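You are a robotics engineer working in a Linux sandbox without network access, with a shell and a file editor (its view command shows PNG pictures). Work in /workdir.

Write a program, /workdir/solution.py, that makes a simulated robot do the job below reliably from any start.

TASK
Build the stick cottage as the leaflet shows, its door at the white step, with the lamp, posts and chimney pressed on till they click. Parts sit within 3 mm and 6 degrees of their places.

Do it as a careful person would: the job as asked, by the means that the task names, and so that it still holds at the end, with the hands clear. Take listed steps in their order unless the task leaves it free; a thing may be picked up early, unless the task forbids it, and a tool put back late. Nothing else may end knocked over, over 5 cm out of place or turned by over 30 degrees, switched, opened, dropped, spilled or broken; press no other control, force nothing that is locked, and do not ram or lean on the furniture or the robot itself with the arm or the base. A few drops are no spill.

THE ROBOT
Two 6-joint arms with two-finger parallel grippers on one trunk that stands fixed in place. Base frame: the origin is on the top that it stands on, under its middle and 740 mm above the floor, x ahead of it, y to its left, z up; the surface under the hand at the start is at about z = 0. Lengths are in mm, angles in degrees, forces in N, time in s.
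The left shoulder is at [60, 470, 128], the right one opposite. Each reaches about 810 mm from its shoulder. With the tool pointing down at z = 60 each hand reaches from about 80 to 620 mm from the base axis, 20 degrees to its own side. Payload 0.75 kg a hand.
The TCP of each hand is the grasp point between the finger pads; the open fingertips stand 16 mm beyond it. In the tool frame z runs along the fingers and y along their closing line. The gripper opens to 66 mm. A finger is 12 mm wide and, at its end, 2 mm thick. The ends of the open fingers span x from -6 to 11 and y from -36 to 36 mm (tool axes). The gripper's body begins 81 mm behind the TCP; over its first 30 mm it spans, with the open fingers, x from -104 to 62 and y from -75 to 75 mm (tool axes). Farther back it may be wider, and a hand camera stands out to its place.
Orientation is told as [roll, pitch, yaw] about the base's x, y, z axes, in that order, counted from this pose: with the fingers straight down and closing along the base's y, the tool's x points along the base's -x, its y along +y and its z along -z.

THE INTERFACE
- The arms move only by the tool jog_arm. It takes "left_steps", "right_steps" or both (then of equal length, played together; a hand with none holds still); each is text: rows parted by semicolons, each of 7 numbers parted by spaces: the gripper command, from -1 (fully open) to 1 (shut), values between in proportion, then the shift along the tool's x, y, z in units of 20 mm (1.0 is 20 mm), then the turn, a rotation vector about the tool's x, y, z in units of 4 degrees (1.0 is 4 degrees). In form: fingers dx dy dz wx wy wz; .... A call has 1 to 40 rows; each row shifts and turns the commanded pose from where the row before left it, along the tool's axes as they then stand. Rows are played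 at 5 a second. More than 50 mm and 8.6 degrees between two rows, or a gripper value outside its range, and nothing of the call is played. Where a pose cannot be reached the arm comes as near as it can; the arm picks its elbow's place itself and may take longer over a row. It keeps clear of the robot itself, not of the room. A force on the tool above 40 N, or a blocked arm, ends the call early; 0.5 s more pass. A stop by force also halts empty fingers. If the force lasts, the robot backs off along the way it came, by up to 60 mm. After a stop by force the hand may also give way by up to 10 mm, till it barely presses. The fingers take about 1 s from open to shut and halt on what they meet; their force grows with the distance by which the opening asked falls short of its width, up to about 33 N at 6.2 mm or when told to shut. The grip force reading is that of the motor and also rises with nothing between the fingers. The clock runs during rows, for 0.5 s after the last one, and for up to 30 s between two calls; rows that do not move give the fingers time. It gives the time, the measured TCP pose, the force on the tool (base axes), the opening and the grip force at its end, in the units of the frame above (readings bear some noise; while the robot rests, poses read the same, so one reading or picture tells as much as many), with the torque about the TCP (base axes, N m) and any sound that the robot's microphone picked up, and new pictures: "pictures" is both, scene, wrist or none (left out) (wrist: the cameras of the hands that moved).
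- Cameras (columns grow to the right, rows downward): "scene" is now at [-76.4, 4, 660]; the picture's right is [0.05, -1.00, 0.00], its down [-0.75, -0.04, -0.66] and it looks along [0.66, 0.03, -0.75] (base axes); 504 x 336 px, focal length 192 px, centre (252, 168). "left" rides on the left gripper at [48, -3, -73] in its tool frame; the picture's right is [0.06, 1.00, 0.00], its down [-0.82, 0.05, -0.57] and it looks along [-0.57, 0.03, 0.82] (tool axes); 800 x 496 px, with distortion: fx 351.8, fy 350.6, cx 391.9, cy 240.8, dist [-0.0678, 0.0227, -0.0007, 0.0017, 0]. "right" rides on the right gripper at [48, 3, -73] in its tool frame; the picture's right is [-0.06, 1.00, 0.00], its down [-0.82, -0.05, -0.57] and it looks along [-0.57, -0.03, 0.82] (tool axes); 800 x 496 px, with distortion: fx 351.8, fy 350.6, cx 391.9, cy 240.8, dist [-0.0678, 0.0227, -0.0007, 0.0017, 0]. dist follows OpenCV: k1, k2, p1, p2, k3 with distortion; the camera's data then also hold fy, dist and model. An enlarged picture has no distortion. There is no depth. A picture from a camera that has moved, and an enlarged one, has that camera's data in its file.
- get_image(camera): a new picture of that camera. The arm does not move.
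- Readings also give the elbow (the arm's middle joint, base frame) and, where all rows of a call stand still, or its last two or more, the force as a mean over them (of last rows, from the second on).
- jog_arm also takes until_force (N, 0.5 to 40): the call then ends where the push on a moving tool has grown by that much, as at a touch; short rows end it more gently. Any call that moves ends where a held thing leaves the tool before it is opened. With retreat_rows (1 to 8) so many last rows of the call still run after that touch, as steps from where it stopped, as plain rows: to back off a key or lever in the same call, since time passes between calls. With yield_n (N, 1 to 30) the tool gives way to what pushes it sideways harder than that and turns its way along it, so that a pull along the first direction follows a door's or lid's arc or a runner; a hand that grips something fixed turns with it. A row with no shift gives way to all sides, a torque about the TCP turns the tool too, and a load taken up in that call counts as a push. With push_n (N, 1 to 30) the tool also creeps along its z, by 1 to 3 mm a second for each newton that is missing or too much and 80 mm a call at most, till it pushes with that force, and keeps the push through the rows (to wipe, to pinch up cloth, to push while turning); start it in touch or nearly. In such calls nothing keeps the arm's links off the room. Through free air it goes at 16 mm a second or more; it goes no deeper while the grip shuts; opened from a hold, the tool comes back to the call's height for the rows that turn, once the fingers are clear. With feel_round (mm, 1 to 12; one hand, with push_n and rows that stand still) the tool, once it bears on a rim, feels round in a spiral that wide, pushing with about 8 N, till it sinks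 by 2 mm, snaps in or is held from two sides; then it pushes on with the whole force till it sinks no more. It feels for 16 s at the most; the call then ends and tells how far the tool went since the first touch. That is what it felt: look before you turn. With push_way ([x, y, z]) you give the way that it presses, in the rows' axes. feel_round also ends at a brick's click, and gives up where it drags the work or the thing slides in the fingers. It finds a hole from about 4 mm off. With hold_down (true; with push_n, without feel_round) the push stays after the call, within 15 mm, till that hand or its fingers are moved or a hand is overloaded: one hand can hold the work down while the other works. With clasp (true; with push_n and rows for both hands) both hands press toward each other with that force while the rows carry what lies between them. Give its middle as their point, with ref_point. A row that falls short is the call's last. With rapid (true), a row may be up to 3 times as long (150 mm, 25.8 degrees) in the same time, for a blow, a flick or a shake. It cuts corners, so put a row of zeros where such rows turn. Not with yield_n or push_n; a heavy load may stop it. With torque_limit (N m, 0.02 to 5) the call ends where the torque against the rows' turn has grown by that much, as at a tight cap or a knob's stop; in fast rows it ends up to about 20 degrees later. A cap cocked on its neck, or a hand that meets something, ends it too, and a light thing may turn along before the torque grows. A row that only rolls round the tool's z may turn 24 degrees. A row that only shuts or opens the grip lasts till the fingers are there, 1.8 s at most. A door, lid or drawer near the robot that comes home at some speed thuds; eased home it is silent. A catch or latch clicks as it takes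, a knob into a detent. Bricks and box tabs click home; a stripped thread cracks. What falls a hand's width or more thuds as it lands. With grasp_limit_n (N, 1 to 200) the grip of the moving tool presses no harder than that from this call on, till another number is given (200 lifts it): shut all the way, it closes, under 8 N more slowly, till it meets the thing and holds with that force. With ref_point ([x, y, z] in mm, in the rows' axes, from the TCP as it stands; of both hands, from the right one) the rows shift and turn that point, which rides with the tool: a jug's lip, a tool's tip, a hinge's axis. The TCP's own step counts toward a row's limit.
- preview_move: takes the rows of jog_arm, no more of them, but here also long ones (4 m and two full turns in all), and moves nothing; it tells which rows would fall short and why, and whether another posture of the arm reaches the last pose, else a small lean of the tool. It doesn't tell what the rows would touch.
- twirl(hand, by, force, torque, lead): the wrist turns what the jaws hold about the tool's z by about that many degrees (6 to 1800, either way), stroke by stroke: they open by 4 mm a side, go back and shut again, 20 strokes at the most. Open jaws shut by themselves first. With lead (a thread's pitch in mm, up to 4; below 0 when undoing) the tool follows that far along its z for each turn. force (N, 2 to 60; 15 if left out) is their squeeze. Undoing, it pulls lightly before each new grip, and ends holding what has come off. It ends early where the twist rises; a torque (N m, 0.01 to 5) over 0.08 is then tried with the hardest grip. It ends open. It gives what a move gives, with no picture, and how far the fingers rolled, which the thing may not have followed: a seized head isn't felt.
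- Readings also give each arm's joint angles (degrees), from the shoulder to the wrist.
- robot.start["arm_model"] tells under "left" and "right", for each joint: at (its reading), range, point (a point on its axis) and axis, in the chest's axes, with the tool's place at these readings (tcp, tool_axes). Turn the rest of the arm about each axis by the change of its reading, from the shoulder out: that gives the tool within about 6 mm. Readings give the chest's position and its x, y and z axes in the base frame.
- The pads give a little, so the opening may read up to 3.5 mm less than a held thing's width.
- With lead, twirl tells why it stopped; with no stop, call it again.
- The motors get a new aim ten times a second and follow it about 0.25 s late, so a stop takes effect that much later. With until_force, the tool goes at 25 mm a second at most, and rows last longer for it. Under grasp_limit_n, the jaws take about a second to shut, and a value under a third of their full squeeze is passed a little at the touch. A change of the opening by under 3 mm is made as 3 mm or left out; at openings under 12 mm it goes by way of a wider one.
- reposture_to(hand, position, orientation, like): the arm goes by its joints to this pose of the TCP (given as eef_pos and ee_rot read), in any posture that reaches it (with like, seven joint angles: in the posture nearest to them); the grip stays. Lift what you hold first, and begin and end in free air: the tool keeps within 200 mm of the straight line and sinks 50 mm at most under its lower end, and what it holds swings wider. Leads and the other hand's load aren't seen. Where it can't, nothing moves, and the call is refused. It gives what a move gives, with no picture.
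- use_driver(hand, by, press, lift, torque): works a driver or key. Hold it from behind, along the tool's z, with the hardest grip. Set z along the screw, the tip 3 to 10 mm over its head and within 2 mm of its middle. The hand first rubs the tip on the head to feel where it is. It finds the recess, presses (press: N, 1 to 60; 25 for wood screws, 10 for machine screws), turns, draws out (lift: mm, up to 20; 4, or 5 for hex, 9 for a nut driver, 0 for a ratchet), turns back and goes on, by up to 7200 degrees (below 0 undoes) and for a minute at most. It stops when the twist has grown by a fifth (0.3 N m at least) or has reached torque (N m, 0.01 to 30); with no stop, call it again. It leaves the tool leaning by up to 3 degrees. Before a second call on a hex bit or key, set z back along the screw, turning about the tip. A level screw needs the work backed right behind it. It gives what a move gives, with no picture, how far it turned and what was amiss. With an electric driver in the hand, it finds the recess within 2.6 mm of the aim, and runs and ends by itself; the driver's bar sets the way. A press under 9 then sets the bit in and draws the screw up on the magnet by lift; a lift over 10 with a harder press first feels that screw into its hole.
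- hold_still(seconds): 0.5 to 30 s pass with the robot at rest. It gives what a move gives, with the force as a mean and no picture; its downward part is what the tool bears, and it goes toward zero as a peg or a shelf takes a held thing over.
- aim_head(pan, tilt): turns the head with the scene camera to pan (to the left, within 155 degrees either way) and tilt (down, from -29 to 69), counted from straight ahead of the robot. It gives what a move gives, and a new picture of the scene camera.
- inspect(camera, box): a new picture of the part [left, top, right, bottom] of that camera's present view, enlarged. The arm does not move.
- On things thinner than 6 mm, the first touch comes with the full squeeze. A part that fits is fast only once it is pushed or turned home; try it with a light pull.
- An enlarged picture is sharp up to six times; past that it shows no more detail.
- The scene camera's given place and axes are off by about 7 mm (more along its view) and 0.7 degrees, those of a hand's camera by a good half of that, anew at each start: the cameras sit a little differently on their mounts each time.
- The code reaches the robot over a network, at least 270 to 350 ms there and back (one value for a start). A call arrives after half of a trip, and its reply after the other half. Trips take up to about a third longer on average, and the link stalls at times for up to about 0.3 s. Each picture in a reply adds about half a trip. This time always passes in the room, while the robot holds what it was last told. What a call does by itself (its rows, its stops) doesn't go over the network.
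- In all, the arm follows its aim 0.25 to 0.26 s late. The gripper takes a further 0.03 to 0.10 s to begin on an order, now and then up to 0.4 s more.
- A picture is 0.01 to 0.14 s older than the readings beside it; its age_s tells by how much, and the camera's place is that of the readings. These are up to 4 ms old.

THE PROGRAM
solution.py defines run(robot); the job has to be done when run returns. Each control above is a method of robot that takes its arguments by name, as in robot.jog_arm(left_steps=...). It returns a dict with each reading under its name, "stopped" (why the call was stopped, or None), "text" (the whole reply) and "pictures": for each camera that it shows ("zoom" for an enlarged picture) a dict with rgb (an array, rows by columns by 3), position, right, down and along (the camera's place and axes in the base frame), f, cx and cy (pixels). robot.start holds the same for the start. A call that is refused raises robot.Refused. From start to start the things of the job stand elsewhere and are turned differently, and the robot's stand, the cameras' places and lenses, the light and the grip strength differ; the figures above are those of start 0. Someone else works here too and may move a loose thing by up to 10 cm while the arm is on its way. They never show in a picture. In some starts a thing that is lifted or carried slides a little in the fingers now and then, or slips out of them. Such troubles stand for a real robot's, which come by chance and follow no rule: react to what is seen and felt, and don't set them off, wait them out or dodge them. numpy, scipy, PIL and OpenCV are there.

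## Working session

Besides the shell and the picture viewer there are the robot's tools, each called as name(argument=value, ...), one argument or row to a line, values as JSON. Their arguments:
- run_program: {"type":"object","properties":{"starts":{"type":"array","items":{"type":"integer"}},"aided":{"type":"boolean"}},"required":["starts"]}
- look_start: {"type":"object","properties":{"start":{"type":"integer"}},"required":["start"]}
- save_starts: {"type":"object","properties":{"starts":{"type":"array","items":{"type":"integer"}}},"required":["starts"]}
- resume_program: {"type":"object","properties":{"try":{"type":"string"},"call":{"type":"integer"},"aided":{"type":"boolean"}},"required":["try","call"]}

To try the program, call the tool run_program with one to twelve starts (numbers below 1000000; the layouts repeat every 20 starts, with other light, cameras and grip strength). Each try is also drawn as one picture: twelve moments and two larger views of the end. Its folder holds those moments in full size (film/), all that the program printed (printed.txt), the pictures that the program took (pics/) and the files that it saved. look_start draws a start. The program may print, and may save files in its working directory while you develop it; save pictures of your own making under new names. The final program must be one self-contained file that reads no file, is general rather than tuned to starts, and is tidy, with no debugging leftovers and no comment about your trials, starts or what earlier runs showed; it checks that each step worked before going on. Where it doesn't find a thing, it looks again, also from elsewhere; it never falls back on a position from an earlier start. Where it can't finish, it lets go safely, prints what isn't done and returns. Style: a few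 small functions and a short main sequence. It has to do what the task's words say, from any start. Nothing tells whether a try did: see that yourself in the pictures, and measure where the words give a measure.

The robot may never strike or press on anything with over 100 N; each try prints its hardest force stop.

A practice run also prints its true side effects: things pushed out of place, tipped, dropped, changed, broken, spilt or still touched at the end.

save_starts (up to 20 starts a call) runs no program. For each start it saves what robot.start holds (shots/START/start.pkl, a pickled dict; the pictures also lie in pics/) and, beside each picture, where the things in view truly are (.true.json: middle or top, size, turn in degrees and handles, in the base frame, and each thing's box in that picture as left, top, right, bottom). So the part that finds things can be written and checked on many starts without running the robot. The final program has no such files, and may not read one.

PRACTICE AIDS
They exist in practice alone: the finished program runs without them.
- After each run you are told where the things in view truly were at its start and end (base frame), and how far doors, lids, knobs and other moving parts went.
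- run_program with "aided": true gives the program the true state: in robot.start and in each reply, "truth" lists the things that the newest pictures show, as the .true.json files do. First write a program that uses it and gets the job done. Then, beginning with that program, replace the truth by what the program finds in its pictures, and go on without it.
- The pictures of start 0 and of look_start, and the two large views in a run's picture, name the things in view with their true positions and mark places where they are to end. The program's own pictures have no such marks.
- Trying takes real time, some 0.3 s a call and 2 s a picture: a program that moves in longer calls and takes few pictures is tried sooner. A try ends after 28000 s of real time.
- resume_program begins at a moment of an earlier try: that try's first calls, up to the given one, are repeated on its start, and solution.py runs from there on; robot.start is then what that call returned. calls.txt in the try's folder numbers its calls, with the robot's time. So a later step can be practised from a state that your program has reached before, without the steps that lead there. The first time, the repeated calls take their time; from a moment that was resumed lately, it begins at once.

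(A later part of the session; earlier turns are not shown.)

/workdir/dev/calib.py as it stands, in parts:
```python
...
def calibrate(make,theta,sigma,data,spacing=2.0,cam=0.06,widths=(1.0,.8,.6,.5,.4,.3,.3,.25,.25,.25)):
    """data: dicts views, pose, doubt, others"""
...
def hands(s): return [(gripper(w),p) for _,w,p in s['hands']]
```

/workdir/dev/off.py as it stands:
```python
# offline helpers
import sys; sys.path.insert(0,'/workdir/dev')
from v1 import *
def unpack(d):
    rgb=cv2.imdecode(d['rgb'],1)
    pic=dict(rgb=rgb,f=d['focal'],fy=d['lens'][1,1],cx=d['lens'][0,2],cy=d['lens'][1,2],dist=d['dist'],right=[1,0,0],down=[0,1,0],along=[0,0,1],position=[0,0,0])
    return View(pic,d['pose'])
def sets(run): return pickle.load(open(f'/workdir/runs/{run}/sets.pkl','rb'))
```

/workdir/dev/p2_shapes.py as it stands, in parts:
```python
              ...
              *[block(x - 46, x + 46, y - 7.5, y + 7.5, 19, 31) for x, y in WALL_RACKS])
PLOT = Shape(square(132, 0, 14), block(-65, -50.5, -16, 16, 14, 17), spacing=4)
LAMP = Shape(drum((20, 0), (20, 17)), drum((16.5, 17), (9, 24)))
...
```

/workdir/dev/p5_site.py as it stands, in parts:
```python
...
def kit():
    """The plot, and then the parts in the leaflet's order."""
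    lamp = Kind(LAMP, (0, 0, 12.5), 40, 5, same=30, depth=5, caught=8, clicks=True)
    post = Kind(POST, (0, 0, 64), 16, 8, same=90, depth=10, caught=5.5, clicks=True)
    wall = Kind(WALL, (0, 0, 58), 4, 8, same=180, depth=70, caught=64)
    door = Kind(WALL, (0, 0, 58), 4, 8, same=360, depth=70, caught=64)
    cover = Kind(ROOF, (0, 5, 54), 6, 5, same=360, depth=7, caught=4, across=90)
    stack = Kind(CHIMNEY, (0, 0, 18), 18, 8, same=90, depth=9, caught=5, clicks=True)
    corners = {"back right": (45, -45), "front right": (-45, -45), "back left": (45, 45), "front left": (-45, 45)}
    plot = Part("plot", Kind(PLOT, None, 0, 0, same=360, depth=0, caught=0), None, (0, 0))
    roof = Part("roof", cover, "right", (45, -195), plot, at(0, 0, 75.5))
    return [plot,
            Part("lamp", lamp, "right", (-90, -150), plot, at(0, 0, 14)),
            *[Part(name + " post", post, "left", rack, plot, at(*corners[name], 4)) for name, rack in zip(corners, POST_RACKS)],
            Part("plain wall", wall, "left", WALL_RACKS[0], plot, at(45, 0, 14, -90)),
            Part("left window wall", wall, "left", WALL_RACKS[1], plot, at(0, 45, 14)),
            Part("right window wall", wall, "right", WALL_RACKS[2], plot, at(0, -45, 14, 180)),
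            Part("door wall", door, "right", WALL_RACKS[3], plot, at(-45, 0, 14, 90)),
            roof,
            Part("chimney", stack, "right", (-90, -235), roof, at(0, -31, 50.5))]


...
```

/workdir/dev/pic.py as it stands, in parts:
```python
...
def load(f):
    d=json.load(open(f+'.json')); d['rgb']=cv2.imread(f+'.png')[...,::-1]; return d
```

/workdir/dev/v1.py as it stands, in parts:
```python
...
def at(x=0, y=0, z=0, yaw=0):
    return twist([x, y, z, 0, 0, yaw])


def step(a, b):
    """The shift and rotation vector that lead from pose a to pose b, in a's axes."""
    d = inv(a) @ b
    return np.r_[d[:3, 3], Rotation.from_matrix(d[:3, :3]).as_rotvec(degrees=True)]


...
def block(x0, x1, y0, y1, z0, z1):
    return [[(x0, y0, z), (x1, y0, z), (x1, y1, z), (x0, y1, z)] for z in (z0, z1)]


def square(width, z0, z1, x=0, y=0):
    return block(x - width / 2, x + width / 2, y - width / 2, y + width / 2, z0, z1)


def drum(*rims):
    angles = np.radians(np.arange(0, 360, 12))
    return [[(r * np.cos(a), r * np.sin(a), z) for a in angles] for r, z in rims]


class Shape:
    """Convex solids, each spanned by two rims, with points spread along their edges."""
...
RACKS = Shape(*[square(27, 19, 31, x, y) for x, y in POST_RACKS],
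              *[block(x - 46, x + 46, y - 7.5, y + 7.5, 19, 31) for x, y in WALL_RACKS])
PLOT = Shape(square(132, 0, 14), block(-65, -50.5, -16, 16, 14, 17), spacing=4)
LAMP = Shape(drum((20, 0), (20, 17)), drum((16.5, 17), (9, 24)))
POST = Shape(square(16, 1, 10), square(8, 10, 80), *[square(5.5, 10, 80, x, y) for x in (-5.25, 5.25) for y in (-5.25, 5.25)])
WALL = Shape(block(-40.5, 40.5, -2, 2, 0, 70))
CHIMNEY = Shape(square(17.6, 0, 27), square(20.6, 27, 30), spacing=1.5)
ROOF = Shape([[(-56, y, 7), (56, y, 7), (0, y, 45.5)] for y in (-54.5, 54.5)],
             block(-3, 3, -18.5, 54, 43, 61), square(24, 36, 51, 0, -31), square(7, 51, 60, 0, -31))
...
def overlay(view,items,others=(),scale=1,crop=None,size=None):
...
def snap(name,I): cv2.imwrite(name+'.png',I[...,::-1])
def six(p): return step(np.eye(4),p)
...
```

View /tmp/rb.png

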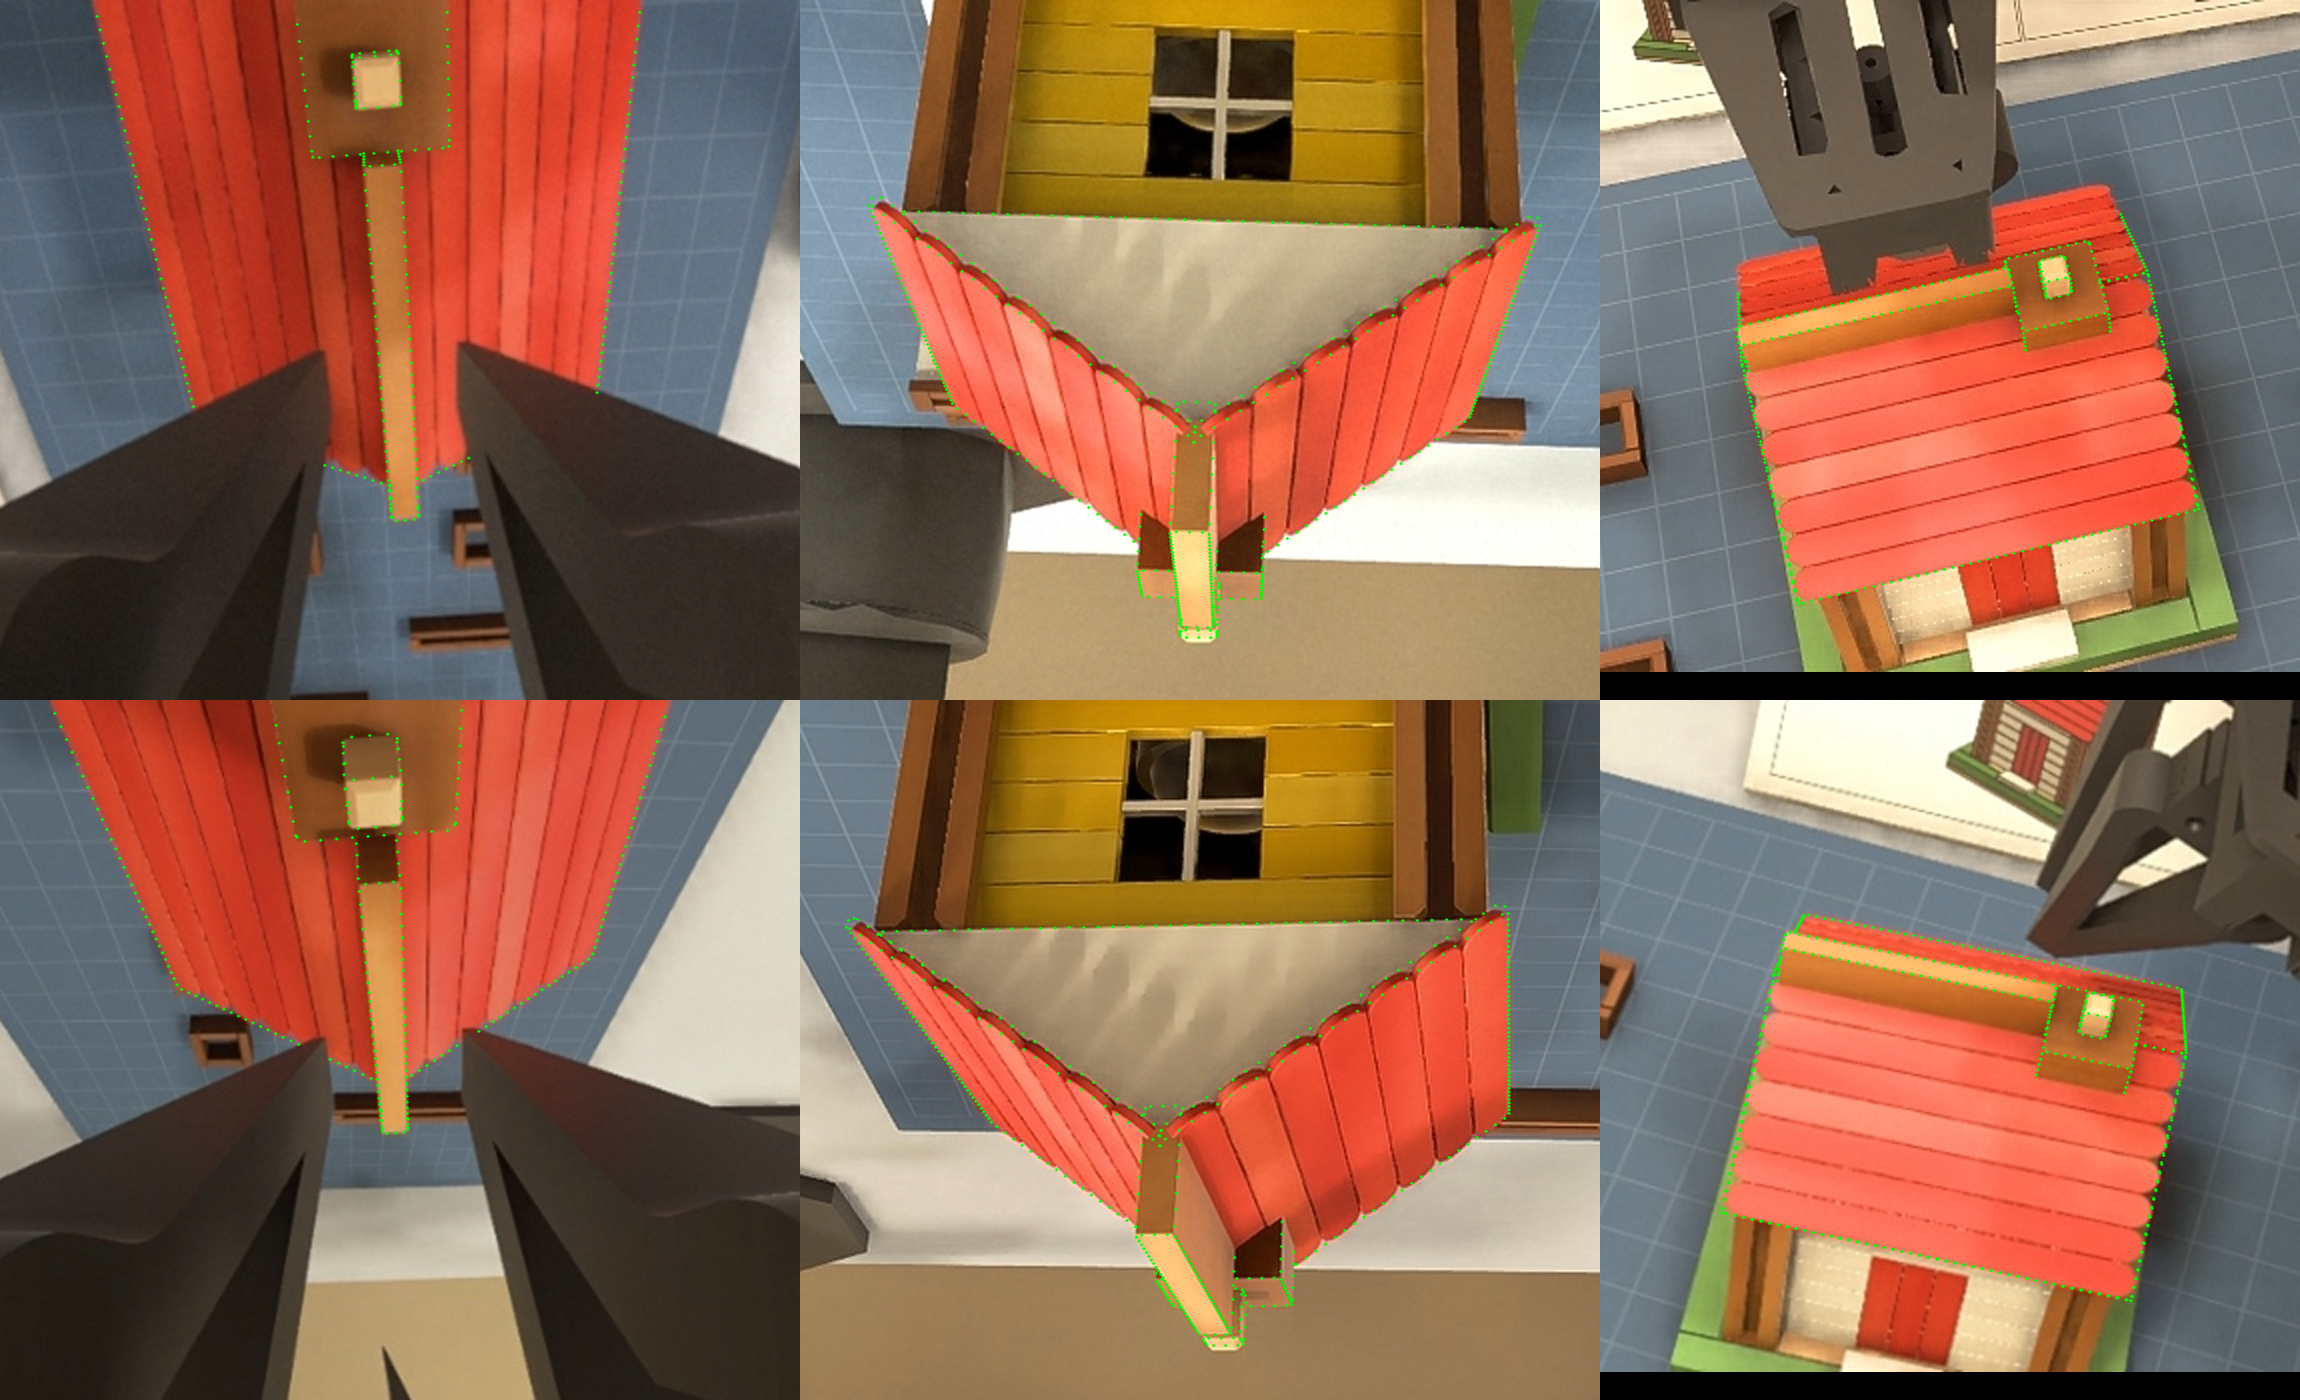

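```bash
cd /workdir && cat > /tmp/c.py <<'E'
exec(open('/workdir/dev/calib.py').read())
SH=lambda n:{'plot':PLOT,'lamp':LAMP,'post':POST,'wall':WALL,'roof':ROOF,'chimney':CHIMNEY}[n.split()[-1]]
def others(s,but):
    o=hands(s)+[(RACKS,at())]+[(SH(n),p) for n,p in s['parts'] if n!=but]
    return o+[(SH(n),s['plot']@p) for n,p in s['built'] if n!='roof']
def show(name,sh,data,idx,crop=25):
    rows=[]
    for i in idx:
        d=data[i]; I=[cv2.resize(overlay(v,[(sh,d['pose'])],d['others'],scale=3,crop=crop),(600,600)) for v in d['views']]
        rows.append(np.hstack(I+[np.zeros((600,600,3),np.uint8)]*(3-len(I))))
    snap('/tmp/'+name,np.vstack(rows))
ALL=[s for r in ('028_start15','028_start4') for s in sets(r)]
def flat(p,z): return at(*p[:2,3],z,six(p)[5])
what=sys.argv[1]
if what=='plot':
    make=lambda w,h,s0,s1,sw,sh:[square(w,0,h),block(s0,s1,-sw,sw,h,sh)]
    data=[dict(views=[unpack(v) for v in s['views']],pose=flat(s['plot'],19),doubt=[1,1,.02,.02,.02,1],others=others(s,'plot')) for s in ALL if s['tag']=='final' and s['name'].split()[-1] in('lamp','post')]
    th,per=calibrate(make,dict(w=132,h=14,s0=-65,s1=-50.5,sw=16,sh=17),{},data,spacing=3); idx=[0,6]
if what=='post':
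    make=lambda w,g,z0,z1,h:[square(w,z0,z1),square(w-8,z1,h),*[square((w-g)/2,z1,h,x*(w+g)/4,y*(w+g)/4) for x in(-1,1) for y in(-1,1)]]
    data=[]
    for s in ALL:
        if 'post' in s['name'] and s['tag'] in('spot','final','measure'):
            p=s['pose'] if s['tag']=='measure' else flat(s['pose'],19 if s['tag']=='spot' else 23)
            data.append(dict(views=[unpack(v) for v in s['views']],pose=p,doubt=[1,1,1,1,1,2] if s['tag']=='measure' else [1,1,.05 if s['tag']=='spot' else 1,.3,.3,2],others=others(s,s['name']),s=s))
    data=data[::2]
    th,per=calibrate(make,dict(w=16,g=5,z0=1,z1=10,h=80),{},data); idx=[1,3]
    for d in data: print(d['s']['tag'],step(d['s']['pose'],d['pose']),d['pose'][2,3].round(1))
if what=='lamp':
    make=lambda r,h,r1,r2,h2:[drum((r,0),(r,h)),drum((r1,h),(r2,h2))]
    data=[]
    for s in ALL:
        if 'lamp' in s['name']:
            p=s['pose'] if s['tag'] in('measure','in') else flat(s['pose'],19 if s['tag']=='spot' else 33)
            data.append(dict(views=[unpack(v) for v in s['views']],pose=p,doubt=[1,1,1,1,1,.1] if s['tag'] in('measure','in') else [1,1,.05 if s['tag']=='spot' else 1,.1,.1,.1],others=others(s,s['name']),s=s))
    th,per=calibrate(make,dict(r=20,h=17,r1=16.5,r2=9,h2=24),{},data); idx=[3,5,11]
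    for d in data: print(d['s']['tag'],step(d['s']['pose'],d['pose']),d['pose'][2,3].round(1))
if what=='wall':
    make=lambda w,t,z0,h:[block(-w,w,-t,t,z0,h)]
    data=[]
    for s in ALL:
        if 'wall' in s['name'] and s['tag'] in('spot','final','measure'):
            p=s['pose'] if s['tag']=='measure' else flat(s['pose'],19 if s['tag']=='spot' else 33)
            data.append(dict(views=[unpack(v) for v in s['views']],pose=p,doubt=[1,1,1,1,1,2] if s['tag']=='measure' else [1,1,.05 if s['tag']=='spot' else 1,1,.3,2],others=others(s,s['name']),s=s))
    data=data[::2]
    th,per=calibrate(make,dict(w=40.5,t=2,z0=0,h=70),{},data); idx=[1,3]
    for d in data: print(d['s']['tag'],step(d['s']['pose'],d['pose']),d['pose'][2,3].round(1))
if what!='lamp':
  for p in per:
    if p[2]>60: print(*p)
show(what,Shape(*make(**th)),data,idx)
E
for w in plot post lamp wall; do echo == $w; ./py /tmp/c.py $w | grep -v "^cam\|^ \[\|^  "; done
```

```text
== plot
{'w': '132.25±0.03', 'h': '13.78±0.04', 's0': '-65.20±0.04', 's1': '-50.10±0.05', 'sw': '16.03±0.04', 'sh': '17.56±0.07'} share 0.92
[-66.1 -66.1   0. ] [-66.1  66.1   0. ] 446 0.98
[ 66.1 -66.1   0. ] [-66.1 -66.1   0. ] 283 0.96
[-66.1  66.1   0. ] [66.1 66.1  0. ] 65 0.92
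[-66.1 -66.1  13.8] [-66.1  66.1  13.8] 811 0.88
[ 66.1 -66.1  13.8] [-66.1 -66.1  13.8] 1006 0.99
[66.1 66.1 13.8] [ 66.1 -66.1  13.8] 678 0.95
[-66.1  66.1  13.8] [66.1 66.1 13.8] 936 0.97
[-65.2 -16.   13.8] [-65.2  16.   13.8] 118 1.0
[-50.1 -16.   13.8] [-65.2 -16.   13.8] 86 0.9
[-65.2 -16.   17.6] [-65.2  16.   17.6] 232 0.82
[-50.1 -16.   17.6] [-65.2 -16.   17.6] 119 0.96
[-50.1  16.   17.6] [-50.1 -16.   17.6] 186 0.99
[-65.2  16.   17.6] [-50.1  16.   17.6] 93 0.97
[-66.1 -66.1   0. ] [-66.1 -66.1  13.8] 82 0.66
== post
{'w': '15.92±0.02', 'g': '4.90±0.02', 'z0': '0.43±0.21', 'z1': '9.63±0.20', 'h': '79.18±0.16'} share 0.79
spot [-0.01  0.46  0.08 -0.25 -0.01  0.19] 19.0
measure [ 0.15 -0.04  0.73  0.23 -0.08  0.82] 38.2
final [ 0.69 -0.04 -0.39 -0.25  0.11  0.46] 22.6
spot [-0.36  0.02  0.33  0.01  0.24  0.  ] 19.0
measure [ 0.53 -0.02  0.5  -0.01 -0.2  -0.21] 40.3
final [-0.11  0.16 -0.12 -0.03  0.33 -0.9 ] 22.8
spot [-0.52 -0.02  0.34 -0.02  0.42  0.04] 19.0
measure [0.01 0.07 0.54 0.05 0.18 0.28] 36.7
spot [-0.07  0.04  0.14  0.07  0.21  0.58] 19.0
measure [-0.62 -0.09  1.37 -0.07  0.13 -0.03] 35.4
final [-0.66 -0.21 -0.11 -0.23  0.49 -1.67] 22.9
spot [-0.48 -0.04  0.24 -0.04  0.33 -0.12] 19.0
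measure [ 0.04  0.29  0.37  0.24  0.22 -0.25] 37.3
spot [-0.13  0.03  0.12  0.01  0.24 -0.22] 19.0
measure [ 0.24  0.17  0.46  0.12  0.01 -0.01] 34.5
final [-0.24  0.43  0.06  0.2   0.27 -1.62] 23.0
spot [-0.48  0.01  0.5  -0.    0.42  0.07] 19.0
measure [ 0.1   0.16  0.66  0.11 -0.01  0.12] 39.1
final [ 0.42  0.06  0.29 -0.15 -0.2   0.51] 23.2
spot [-0.36  0.02  0.41  0.04  0.39  0.54] 19.0
measure [ 0.36  0.09 -0.18  0.06  0.09  0.06] 37.0
[-8.  -8.   0.4] [-8.   8.   0.4] 155 0.72
[ 8.  -8.   0.4] [-8.  -8.   0.4] 92 0.83
[-8.  -8.   9.6] [-8.   8.   9.6] 171 0.53
[ 8.  -8.   9.6] [-8.  -8.   9.6] 104 0.53
[-4.  -4.  79.2] [-4.   4.  79.2] 120 0.83
[ 4.  -4.  79.2] [-4.  -4.  79.2] 118 0.61
[ 4.   4.  79.2] [ 4.  -4.  79.2] 116 0.64
[-4.   4.  79.2] [ 4.   4.  79.2] 118 0.71
[-8.  -8.   9.6] [-8.  -2.5  9.6] 65 0.48
[-8.  -8.  79.2] [-8.  -2.5 79.2] 93 0.46
[-2.5 -8.  79.2] [-8.  -8.  79.2] 93 0.68
[-2.5 -2.5 79.2] [-2.5 -8.  79.2] 90 0.48
[-8.  -2.5 79.2] [-2.5 -2.5 79.2] 91 0.46
[-8.   2.5  9.6] [-8.   8.   9.6] 64 0.53
[-8.   2.5 79.2] [-8.   8.  79.2] 93 0.6
[-2.5  2.5 79.2] [-8.   2.5 79.2] 90 0.39
[-2.5  8.  79.2] [-2.5  2.5 79.2] 90 0.43
[-8.   8.  79.2] [-2.5  8.  79.2] 90 0.84
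[ 2.5 -8.  79.2] [ 2.5 -2.5 79.2] 87 0.46
[ 8.  -8.  79.2] [ 2.5 -8.  79.2] 87 0.8
[ 8.  -2.5 79.2] [ 8.  -8.  79.2] 87 0.56
[ 2.5 -2.5 79.2] [ 8.  -2.5 79.2] 87 0.6
[ 2.5  2.5 79.2] [ 2.5  8.  79.2] 87 0.49
[ 8.   2.5 79.2] [ 2.5  2.5 79.2] 87 0.51
[ 8.   8.  79.2] [ 8.   2.5 79.2] 87 0.57
[ 2.5  8.  79.2] [ 8.   8.  79.2] 87 0.84
[-8.  -8.   0.4] [-8.  -8.   9.6] 105 0.67
[-8.   8.   0.4] [-8.   8.   9.6] 99 0.69
[-8.  -8.   9.6] [-8.  -8.  79.2] 1304 0.91
[-2.5 -8.   9.6] [-2.5 -8.  79.2] 497 0.77
[-8.  -2.5  9.6] [-8.  -2.5 79.2] 1143 0.86
[-8.   2.5  9.6] [-8.   2.5 79.2] 1134 0.9
[-2.5  8.   9.6] [-2.5  8.  79.2] 277 0.79
[-8.   8.   9.6] [-8.   8.  79.2] 1230 0.91
[ 2.5 -8.   9.6] [ 2.5 -8.  79.2] 558 0.82
[ 8.  -8.   9.6] [ 8.  -8.  79.2] 493 0.92
[ 8.  -2.5  9.6] [ 8.  -2.5 79.2] 306 0.52
[8.  2.5 9.6] [ 8.   2.5 79.2] 300 0.7
[8.  8.  9.6] [ 8.   8.  79.2] 443 0.86
[2.5 8.  9.6] [ 2.5  8.  79.2] 314 0.85
== lamp
{'r': '20.21±0.02', 'h': '15.30±0.05', 'r1': '17.27±0.03', 'r2': '11.02±0.06', 'h2': '23.50±0.07'} share 0.61
spot [ 0.28 -0.03  0.23 -0.12  0.48 -0.  ] 19.0
spot [ 0.21 -0.02  0.79 -0.09  0.96 -0.  ] 19.0
measure [-0.05 -0.02  0.54 -0.48  2.43  0.  ] 43.6
measure [-0.06  0.    0.5  -0.39  2.32  0.  ] 42.1
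in [-0.02  0.06  0.7   0.14  1.84  0.  ] 35.1
final [ 0.15 -0.07  0.3  -0.01 -0.04  0.  ] 33.3
spot [ 0.56  0.95 -0.1  -0.22  0.01 -0.  ] 19.0
spot [ 0.59  0.9   0.27 -0.52  0.1   0.  ] 19.0
measure [ 0.42  0.55 -0.42  1.86 -1.12 -0.  ] 41.6
measure [ 0.31  0.57 -0.32  1.88 -0.92  0.  ] 42.7
in [ 0.25  0.5  -0.28  1.45 -0.94  0.  ] 35.1
final [ 0.26  0.17  0.48  0.05 -0.01  0.  ] 33.5
== wall
{'w': '40.33±0.02', 't': '2.02±0.01', 'z0': '0.19±0.17', 'h': '69.90±0.17'} share 0.9
spot [ 0.09  0.04  0.02  0.02 -0.12  0.02] 19.0
measure [ 0.36 -0.47  0.29 -0.39 -0.26 -0.03] 100.7
measure [ 0.59 -0.42  0.45 -0.36  0.01 -0.02] 111.0
spot [ 0.02 -0.04  0.05 -0.04 -0.14  0.01] 19.0
measure [ 0.16  0.04 -0.31 -0.   -0.05 -0.17] 111.3
final [ 0.4   0.24 -0.67  0.34  0.03  0.06] 32.2
spot [ 0.34  0.1   0.2   0.08 -0.45 -0.04] 19.0
measure [ 0.1  -0.23 -0.3  -0.15 -0.14  0.  ] 109.4
measure [ 0.14 -0.21 -0.18 -0.15 -0.16  0.01] 109.0
spot [ 0.09 -0.04 -0.05 -0.03 -0.1   0.01] 19.0
measure [ 1.57  0.17  0.33  0.16  0.06 -0.05] 109.8
measure [ 0.24 -0.02  0.32 -0.01  0.06  0.01] 110.5
spot [ 0.03  0.02 -0.01  0.02 -0.03 -0.01] 19.0
measure [-0.06 -0.18  0.26 -0.16 -0.03  0.06] 102.7
final [-0.44  0.25 -0.26  0.39 -0.13 -0.1 ] 32.5
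spot [ 0.09  0.05  0.13  0.04 -0.2  -0.  ] 19.0
measure [ 0.36  0.15 -0.29  0.09  0.01 -0.1 ] 111.1
spot [ 0.27  0.18 -0.    0.18  0.03 -0.14] 19.0
measure [ 0.42 -0.48 -0.17 -0.37 -0.   -0.02] 110.7
final [ 0.04 -0.38 -0.18  0.13 -0.23 -0.13] 32.6
spot [ 0.11 -0.11 -0.02 -0.09 -0.18 -0.01] 19.0
measure [ 0.46  0.07  0.32  0.02 -0.03  0.07] 111.1
measure [ 0.35  0.09  0.26  0.02 -0.18  0.07] 110.5
measure [ 0.19  0.18  0.38  0.08 -0.14  0.1 ] 110.6
[40.3 -2.   0.2] [-40.3  -2.    0.2] 646 0.92
[-40.3   2.    0.2] [40.3  2.   0.2] 381 0.9
[-40.3  -2.   69.9] [-40.3   2.   69.9] 113 0.81
[40.3 -2.  69.9] [-40.3  -2.   69.9] 1581 0.89
[40.3  2.  69.9] [40.3 -2.  69.9] 134 0.74
[-40.3   2.   69.9] [40.3  2.  69.9] 1666 0.93
[-40.3  -2.    0.2] [-40.3  -2.   69.9] 618 0.92
[40.3 -2.   0.2] [40.3 -2.  69.9] 794 0.9
[40.3  2.   0.2] [40.3  2.  69.9] 879 0.93
[-40.3   2.    0.2] [-40.3   2.   69.9] 399 0.82
```

View /tmp/lamp.png

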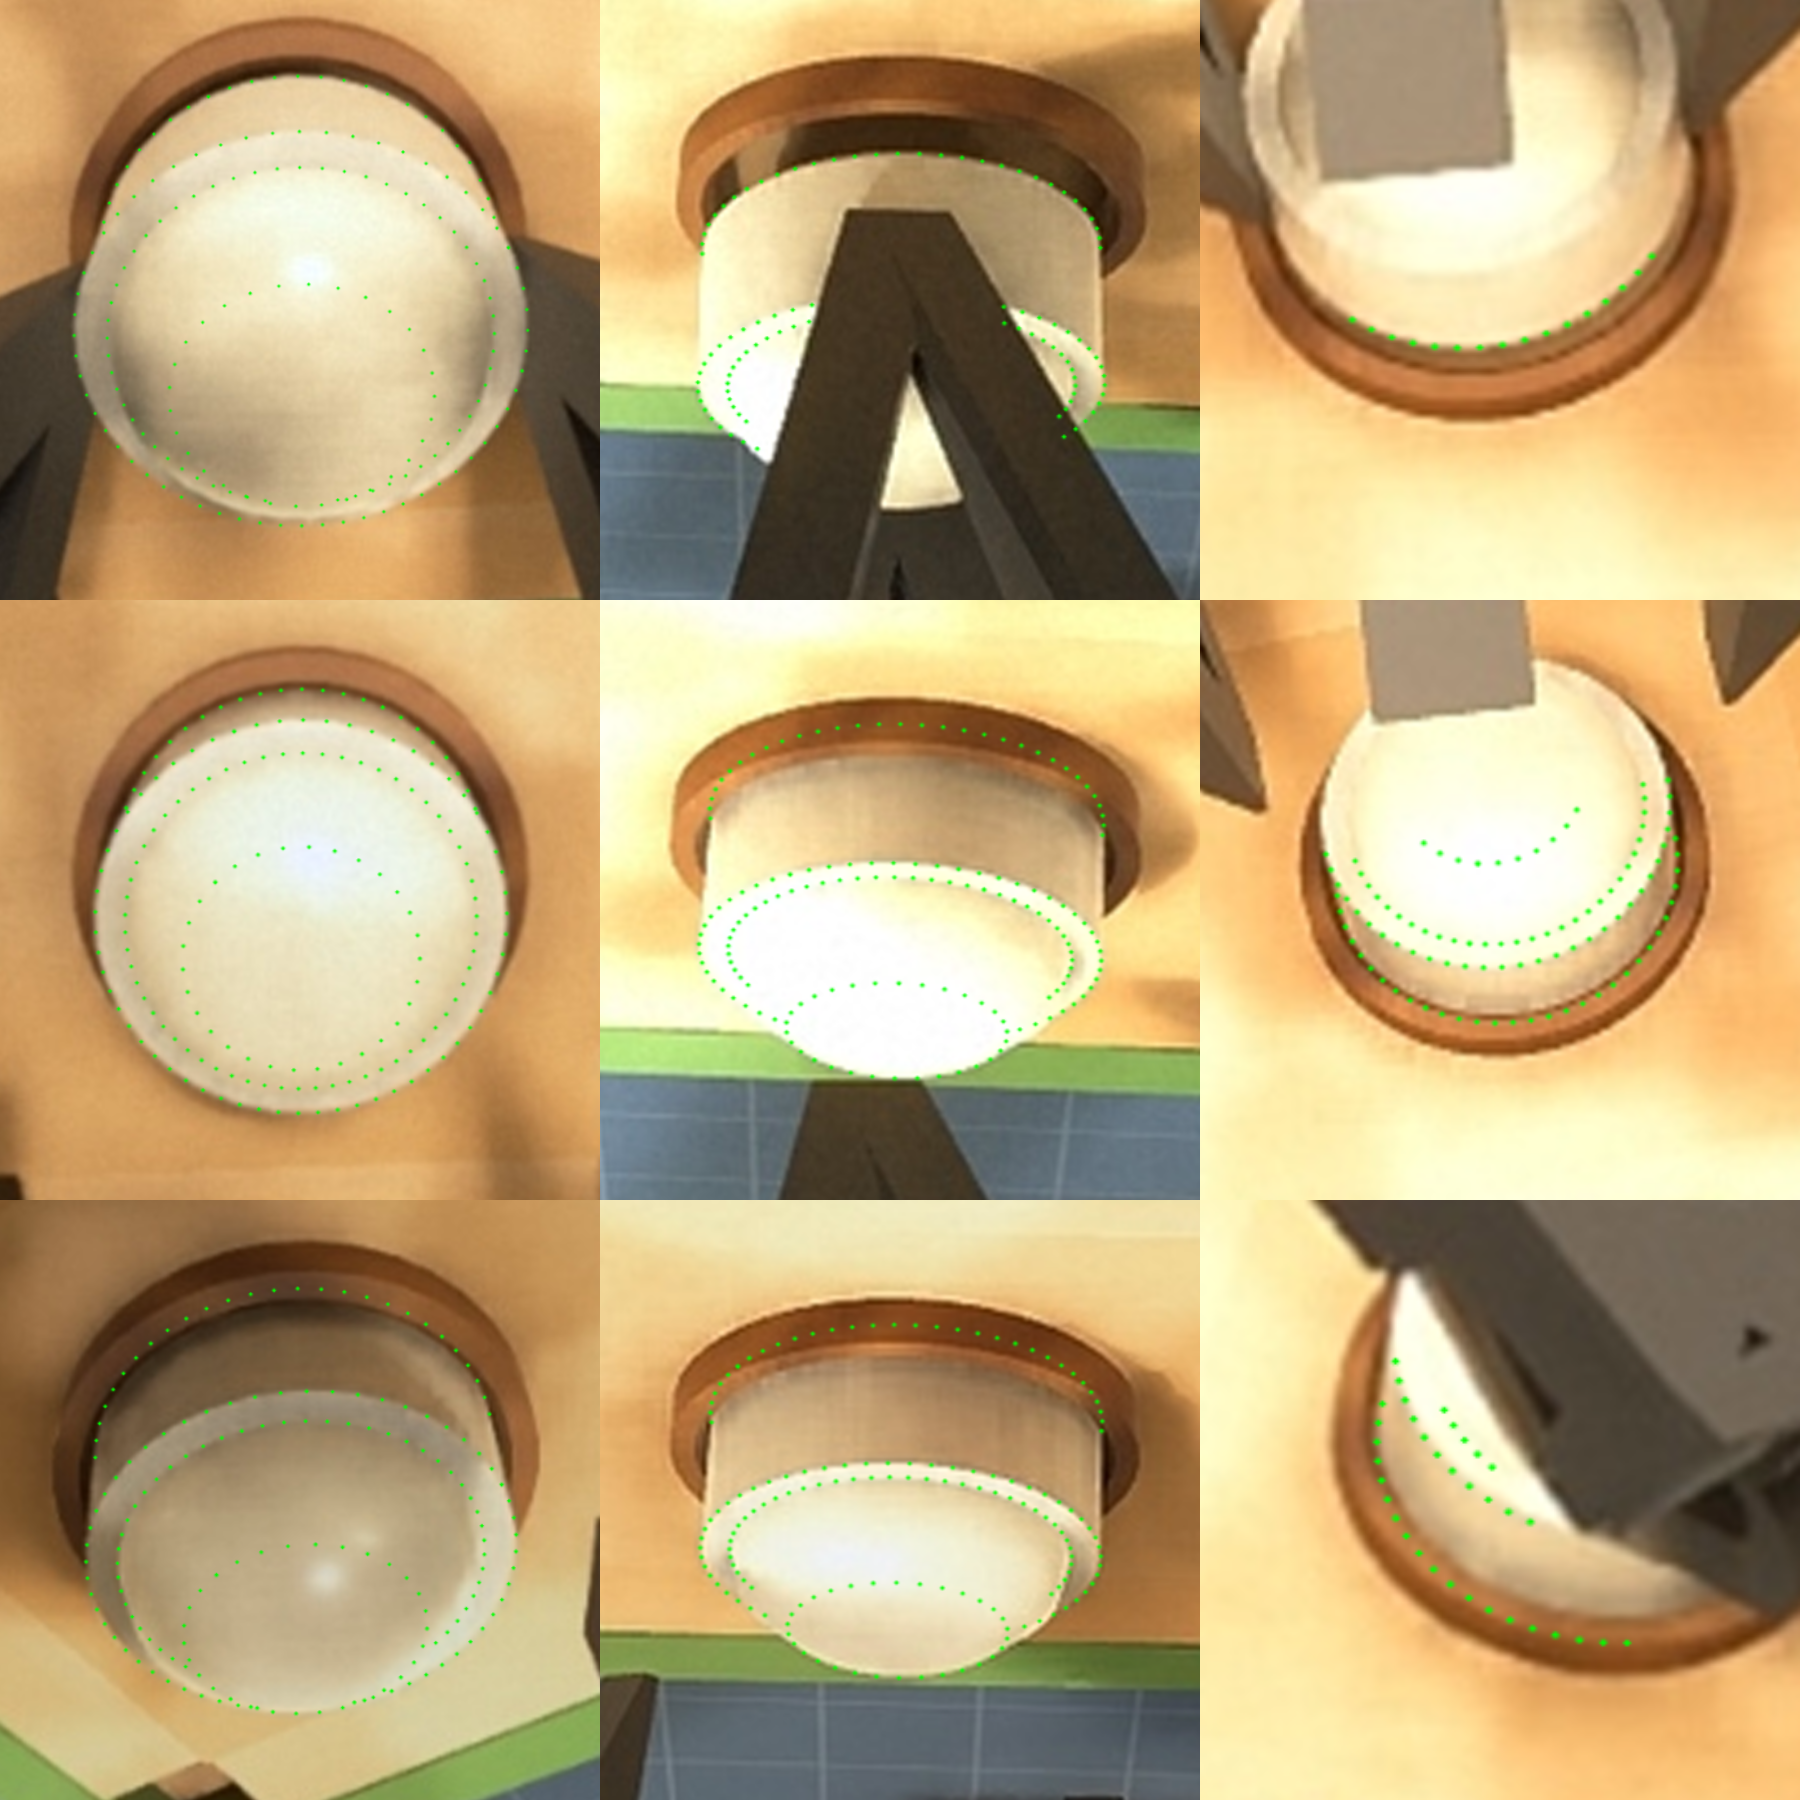

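View /tmp/post.png

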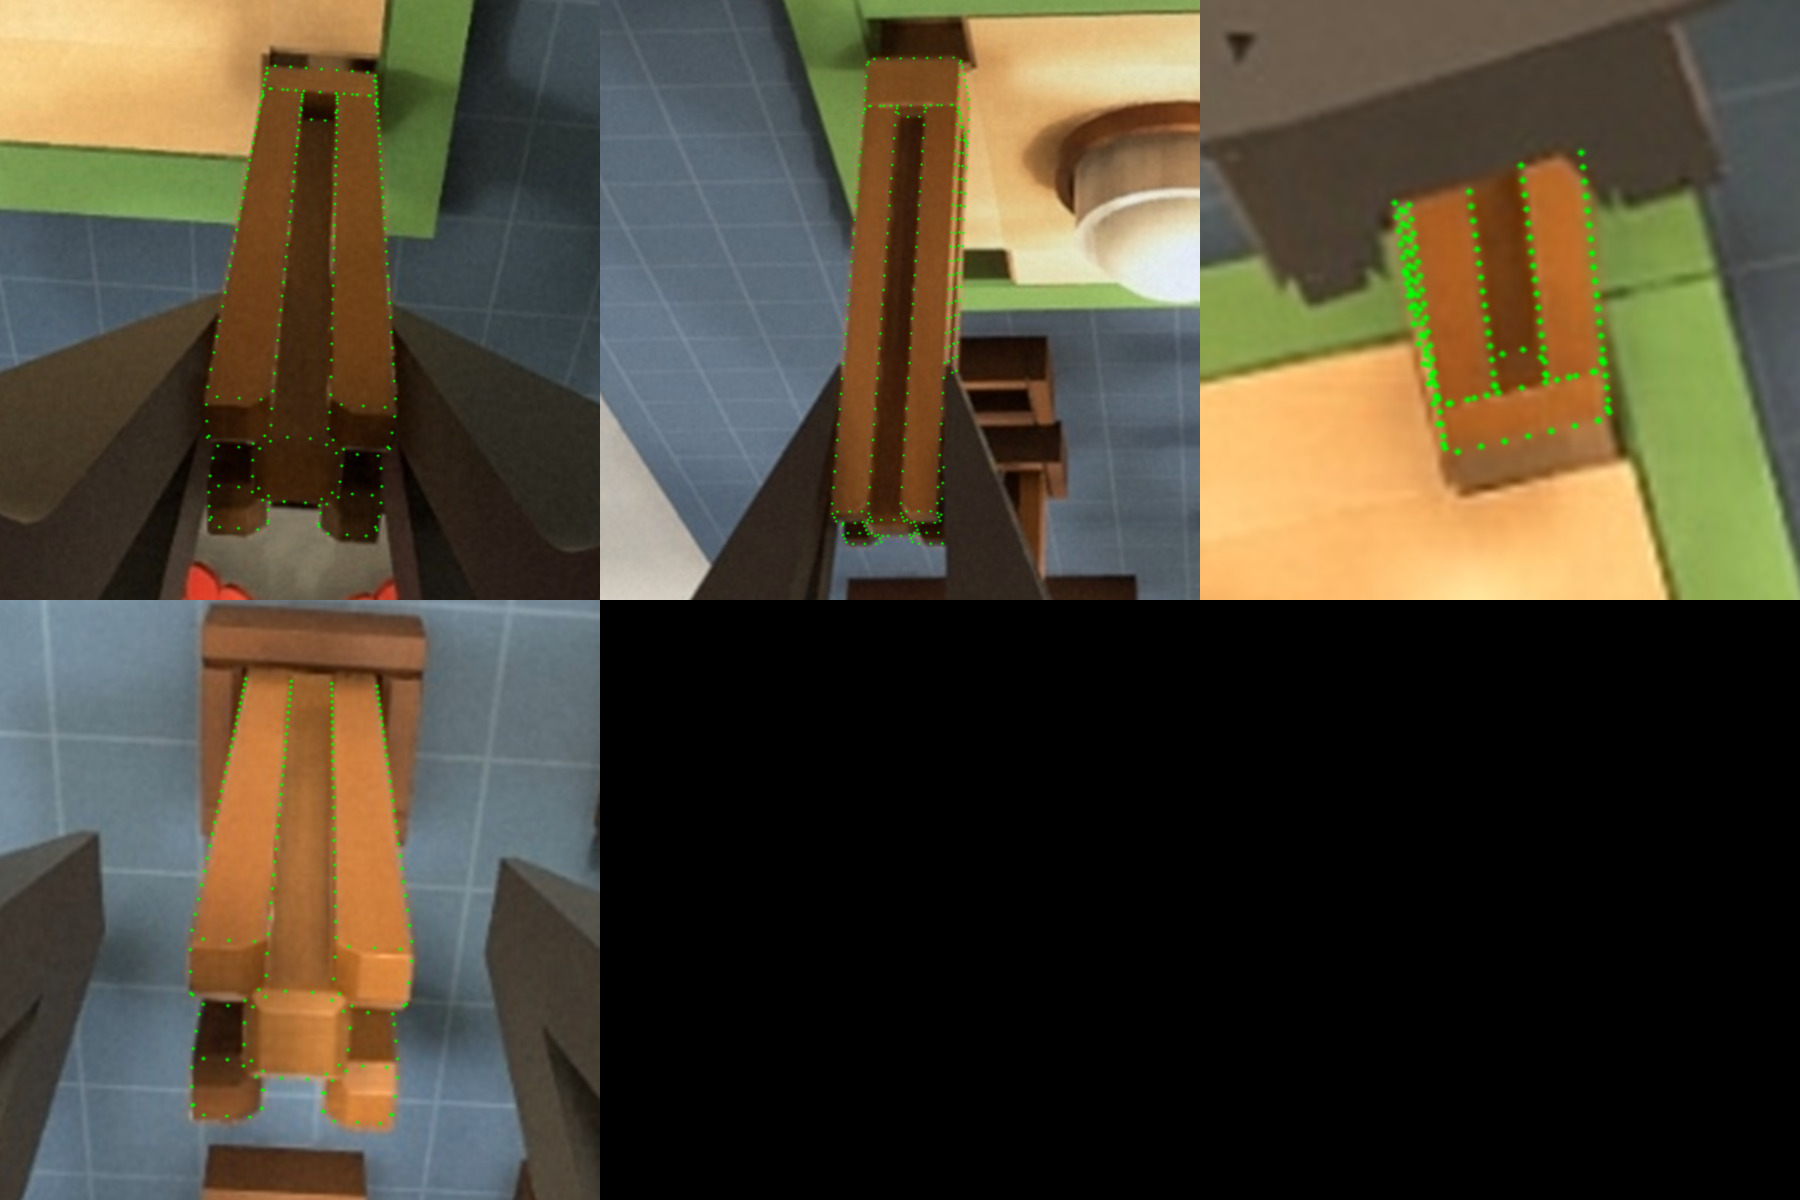

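```bash
cd /workdir && ./py - <<'E'
import re
p='dev/p2_shapes.py'; s=open(p).read()
i=s.index('PLOT = Shape')
s=s[:i]+'''PLOT = Shape(square(132.2, 0, 13.8), block(-65.2, -50.1, -16, 16, 13.8, 17.6), spacing=4)
LAMP = Shape(drum((20.2, 0), (20.2, 15.3)), drum((17.3, 15.3), (11, 23.5)))
POST = Shape(square(16, 0.4, 9.6), square(8, 9.6, 79.3),
             *[square(5.5, 9.6, 79.3, x, y) for x in (-5.2, 5.2) for y in (-5.2, 5.2)])
WALL = Shape(block(-40.4, 40.4, -2, 2, 0, 70))
CHIMNEY = Shape(square(17.6, 0, 27), square(20.6, 27, 30), spacing=1.5)
ROOF = Shape(*[[[(side * 56.8, y, 9.5), (side * 55.7, y, 7.9), (0, y, 45), (0, y, 47.4)] for y in (-56.8, 56.8)]
               for side in (-1, 1)],
             [[(-52.5, y, 9.3), (52.5, y, 9.3), (0, y, 45.4)] for y in (-52.9, 52.9)],
             block(-3, 3, -19, 55.3, 41, 61), square(24, 35, 51, 0, -31), square(7.1, 51, 60, 0, -31))


'''
open(p,'w').write(s)
p='dev/p5_site.py'; s=open(p).read()
s=s.replace('at(0, 0, 75.5)','at(0, 0, 75)').replace('at(0, -31, 50.5)','at(0, -31, 51)').replace('depth=10, caught=5.5','depth=10, caught=6')
open(p,'w').write(s)
E
grep -n "^2[0-9][0-9]\|^3[0-9][0-9]\|^4[0-9][0-9]" runs/028_start15/calls.txt | awk '$2>728 && $2<742'; grep "" runs/028_start4/calls.txt | awk '$2>702 && $2<714';  grep "" runs/025_start3/calls.txt | awk '$2>799 && $2<810'; ls shots/15; ./py -c "
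import pickle; d=pickle.load(open('shots/15/start.pkl','rb')); print(d.keys())"
```

```text
363:363 730.1 s jog_arm
364:364 730.5 s get_image
365:365 731.2 s inspect
366:366 731.8 s inspect
367:367 733.4 s get_image
368:368 735.4 s jog_arm
369:369 739.6 s jog_arm
370:370 740.0 s get_image
376 704.1 s jog_arm
377 704.4 s get_image
378 705.0 s inspect
379 705.5 s inspect
380 707.0 s get_image
381 710.3 s jog_arm
403 799.4 s jog_arm
404 801.8 s jog_arm
405 802.1 s get_image
406 802.6 s inspect
407 803.1 s inspect
408 804.5 s get_image
409 806.4 s jog_arm
pics
start.pkl
dict_keys(['stopped', 'text', 'time', 'left_eef_pos', 'left_ee_rot', 'left_contact_force', 'left_torque', 'left_gripper_width', 'left_grasp_force', 'left_joint angles', 'left_elbow', 'right_eef_pos', 'right_ee_rot', 'right_contact_force', 'right_torque', 'right_gripper_width', 'right_grasp_force', 'right_joint angles', 'right_elbow', 'chest position', 'chest axes', 'head pan, tilt', 'pictures', 'arm_model'])
```

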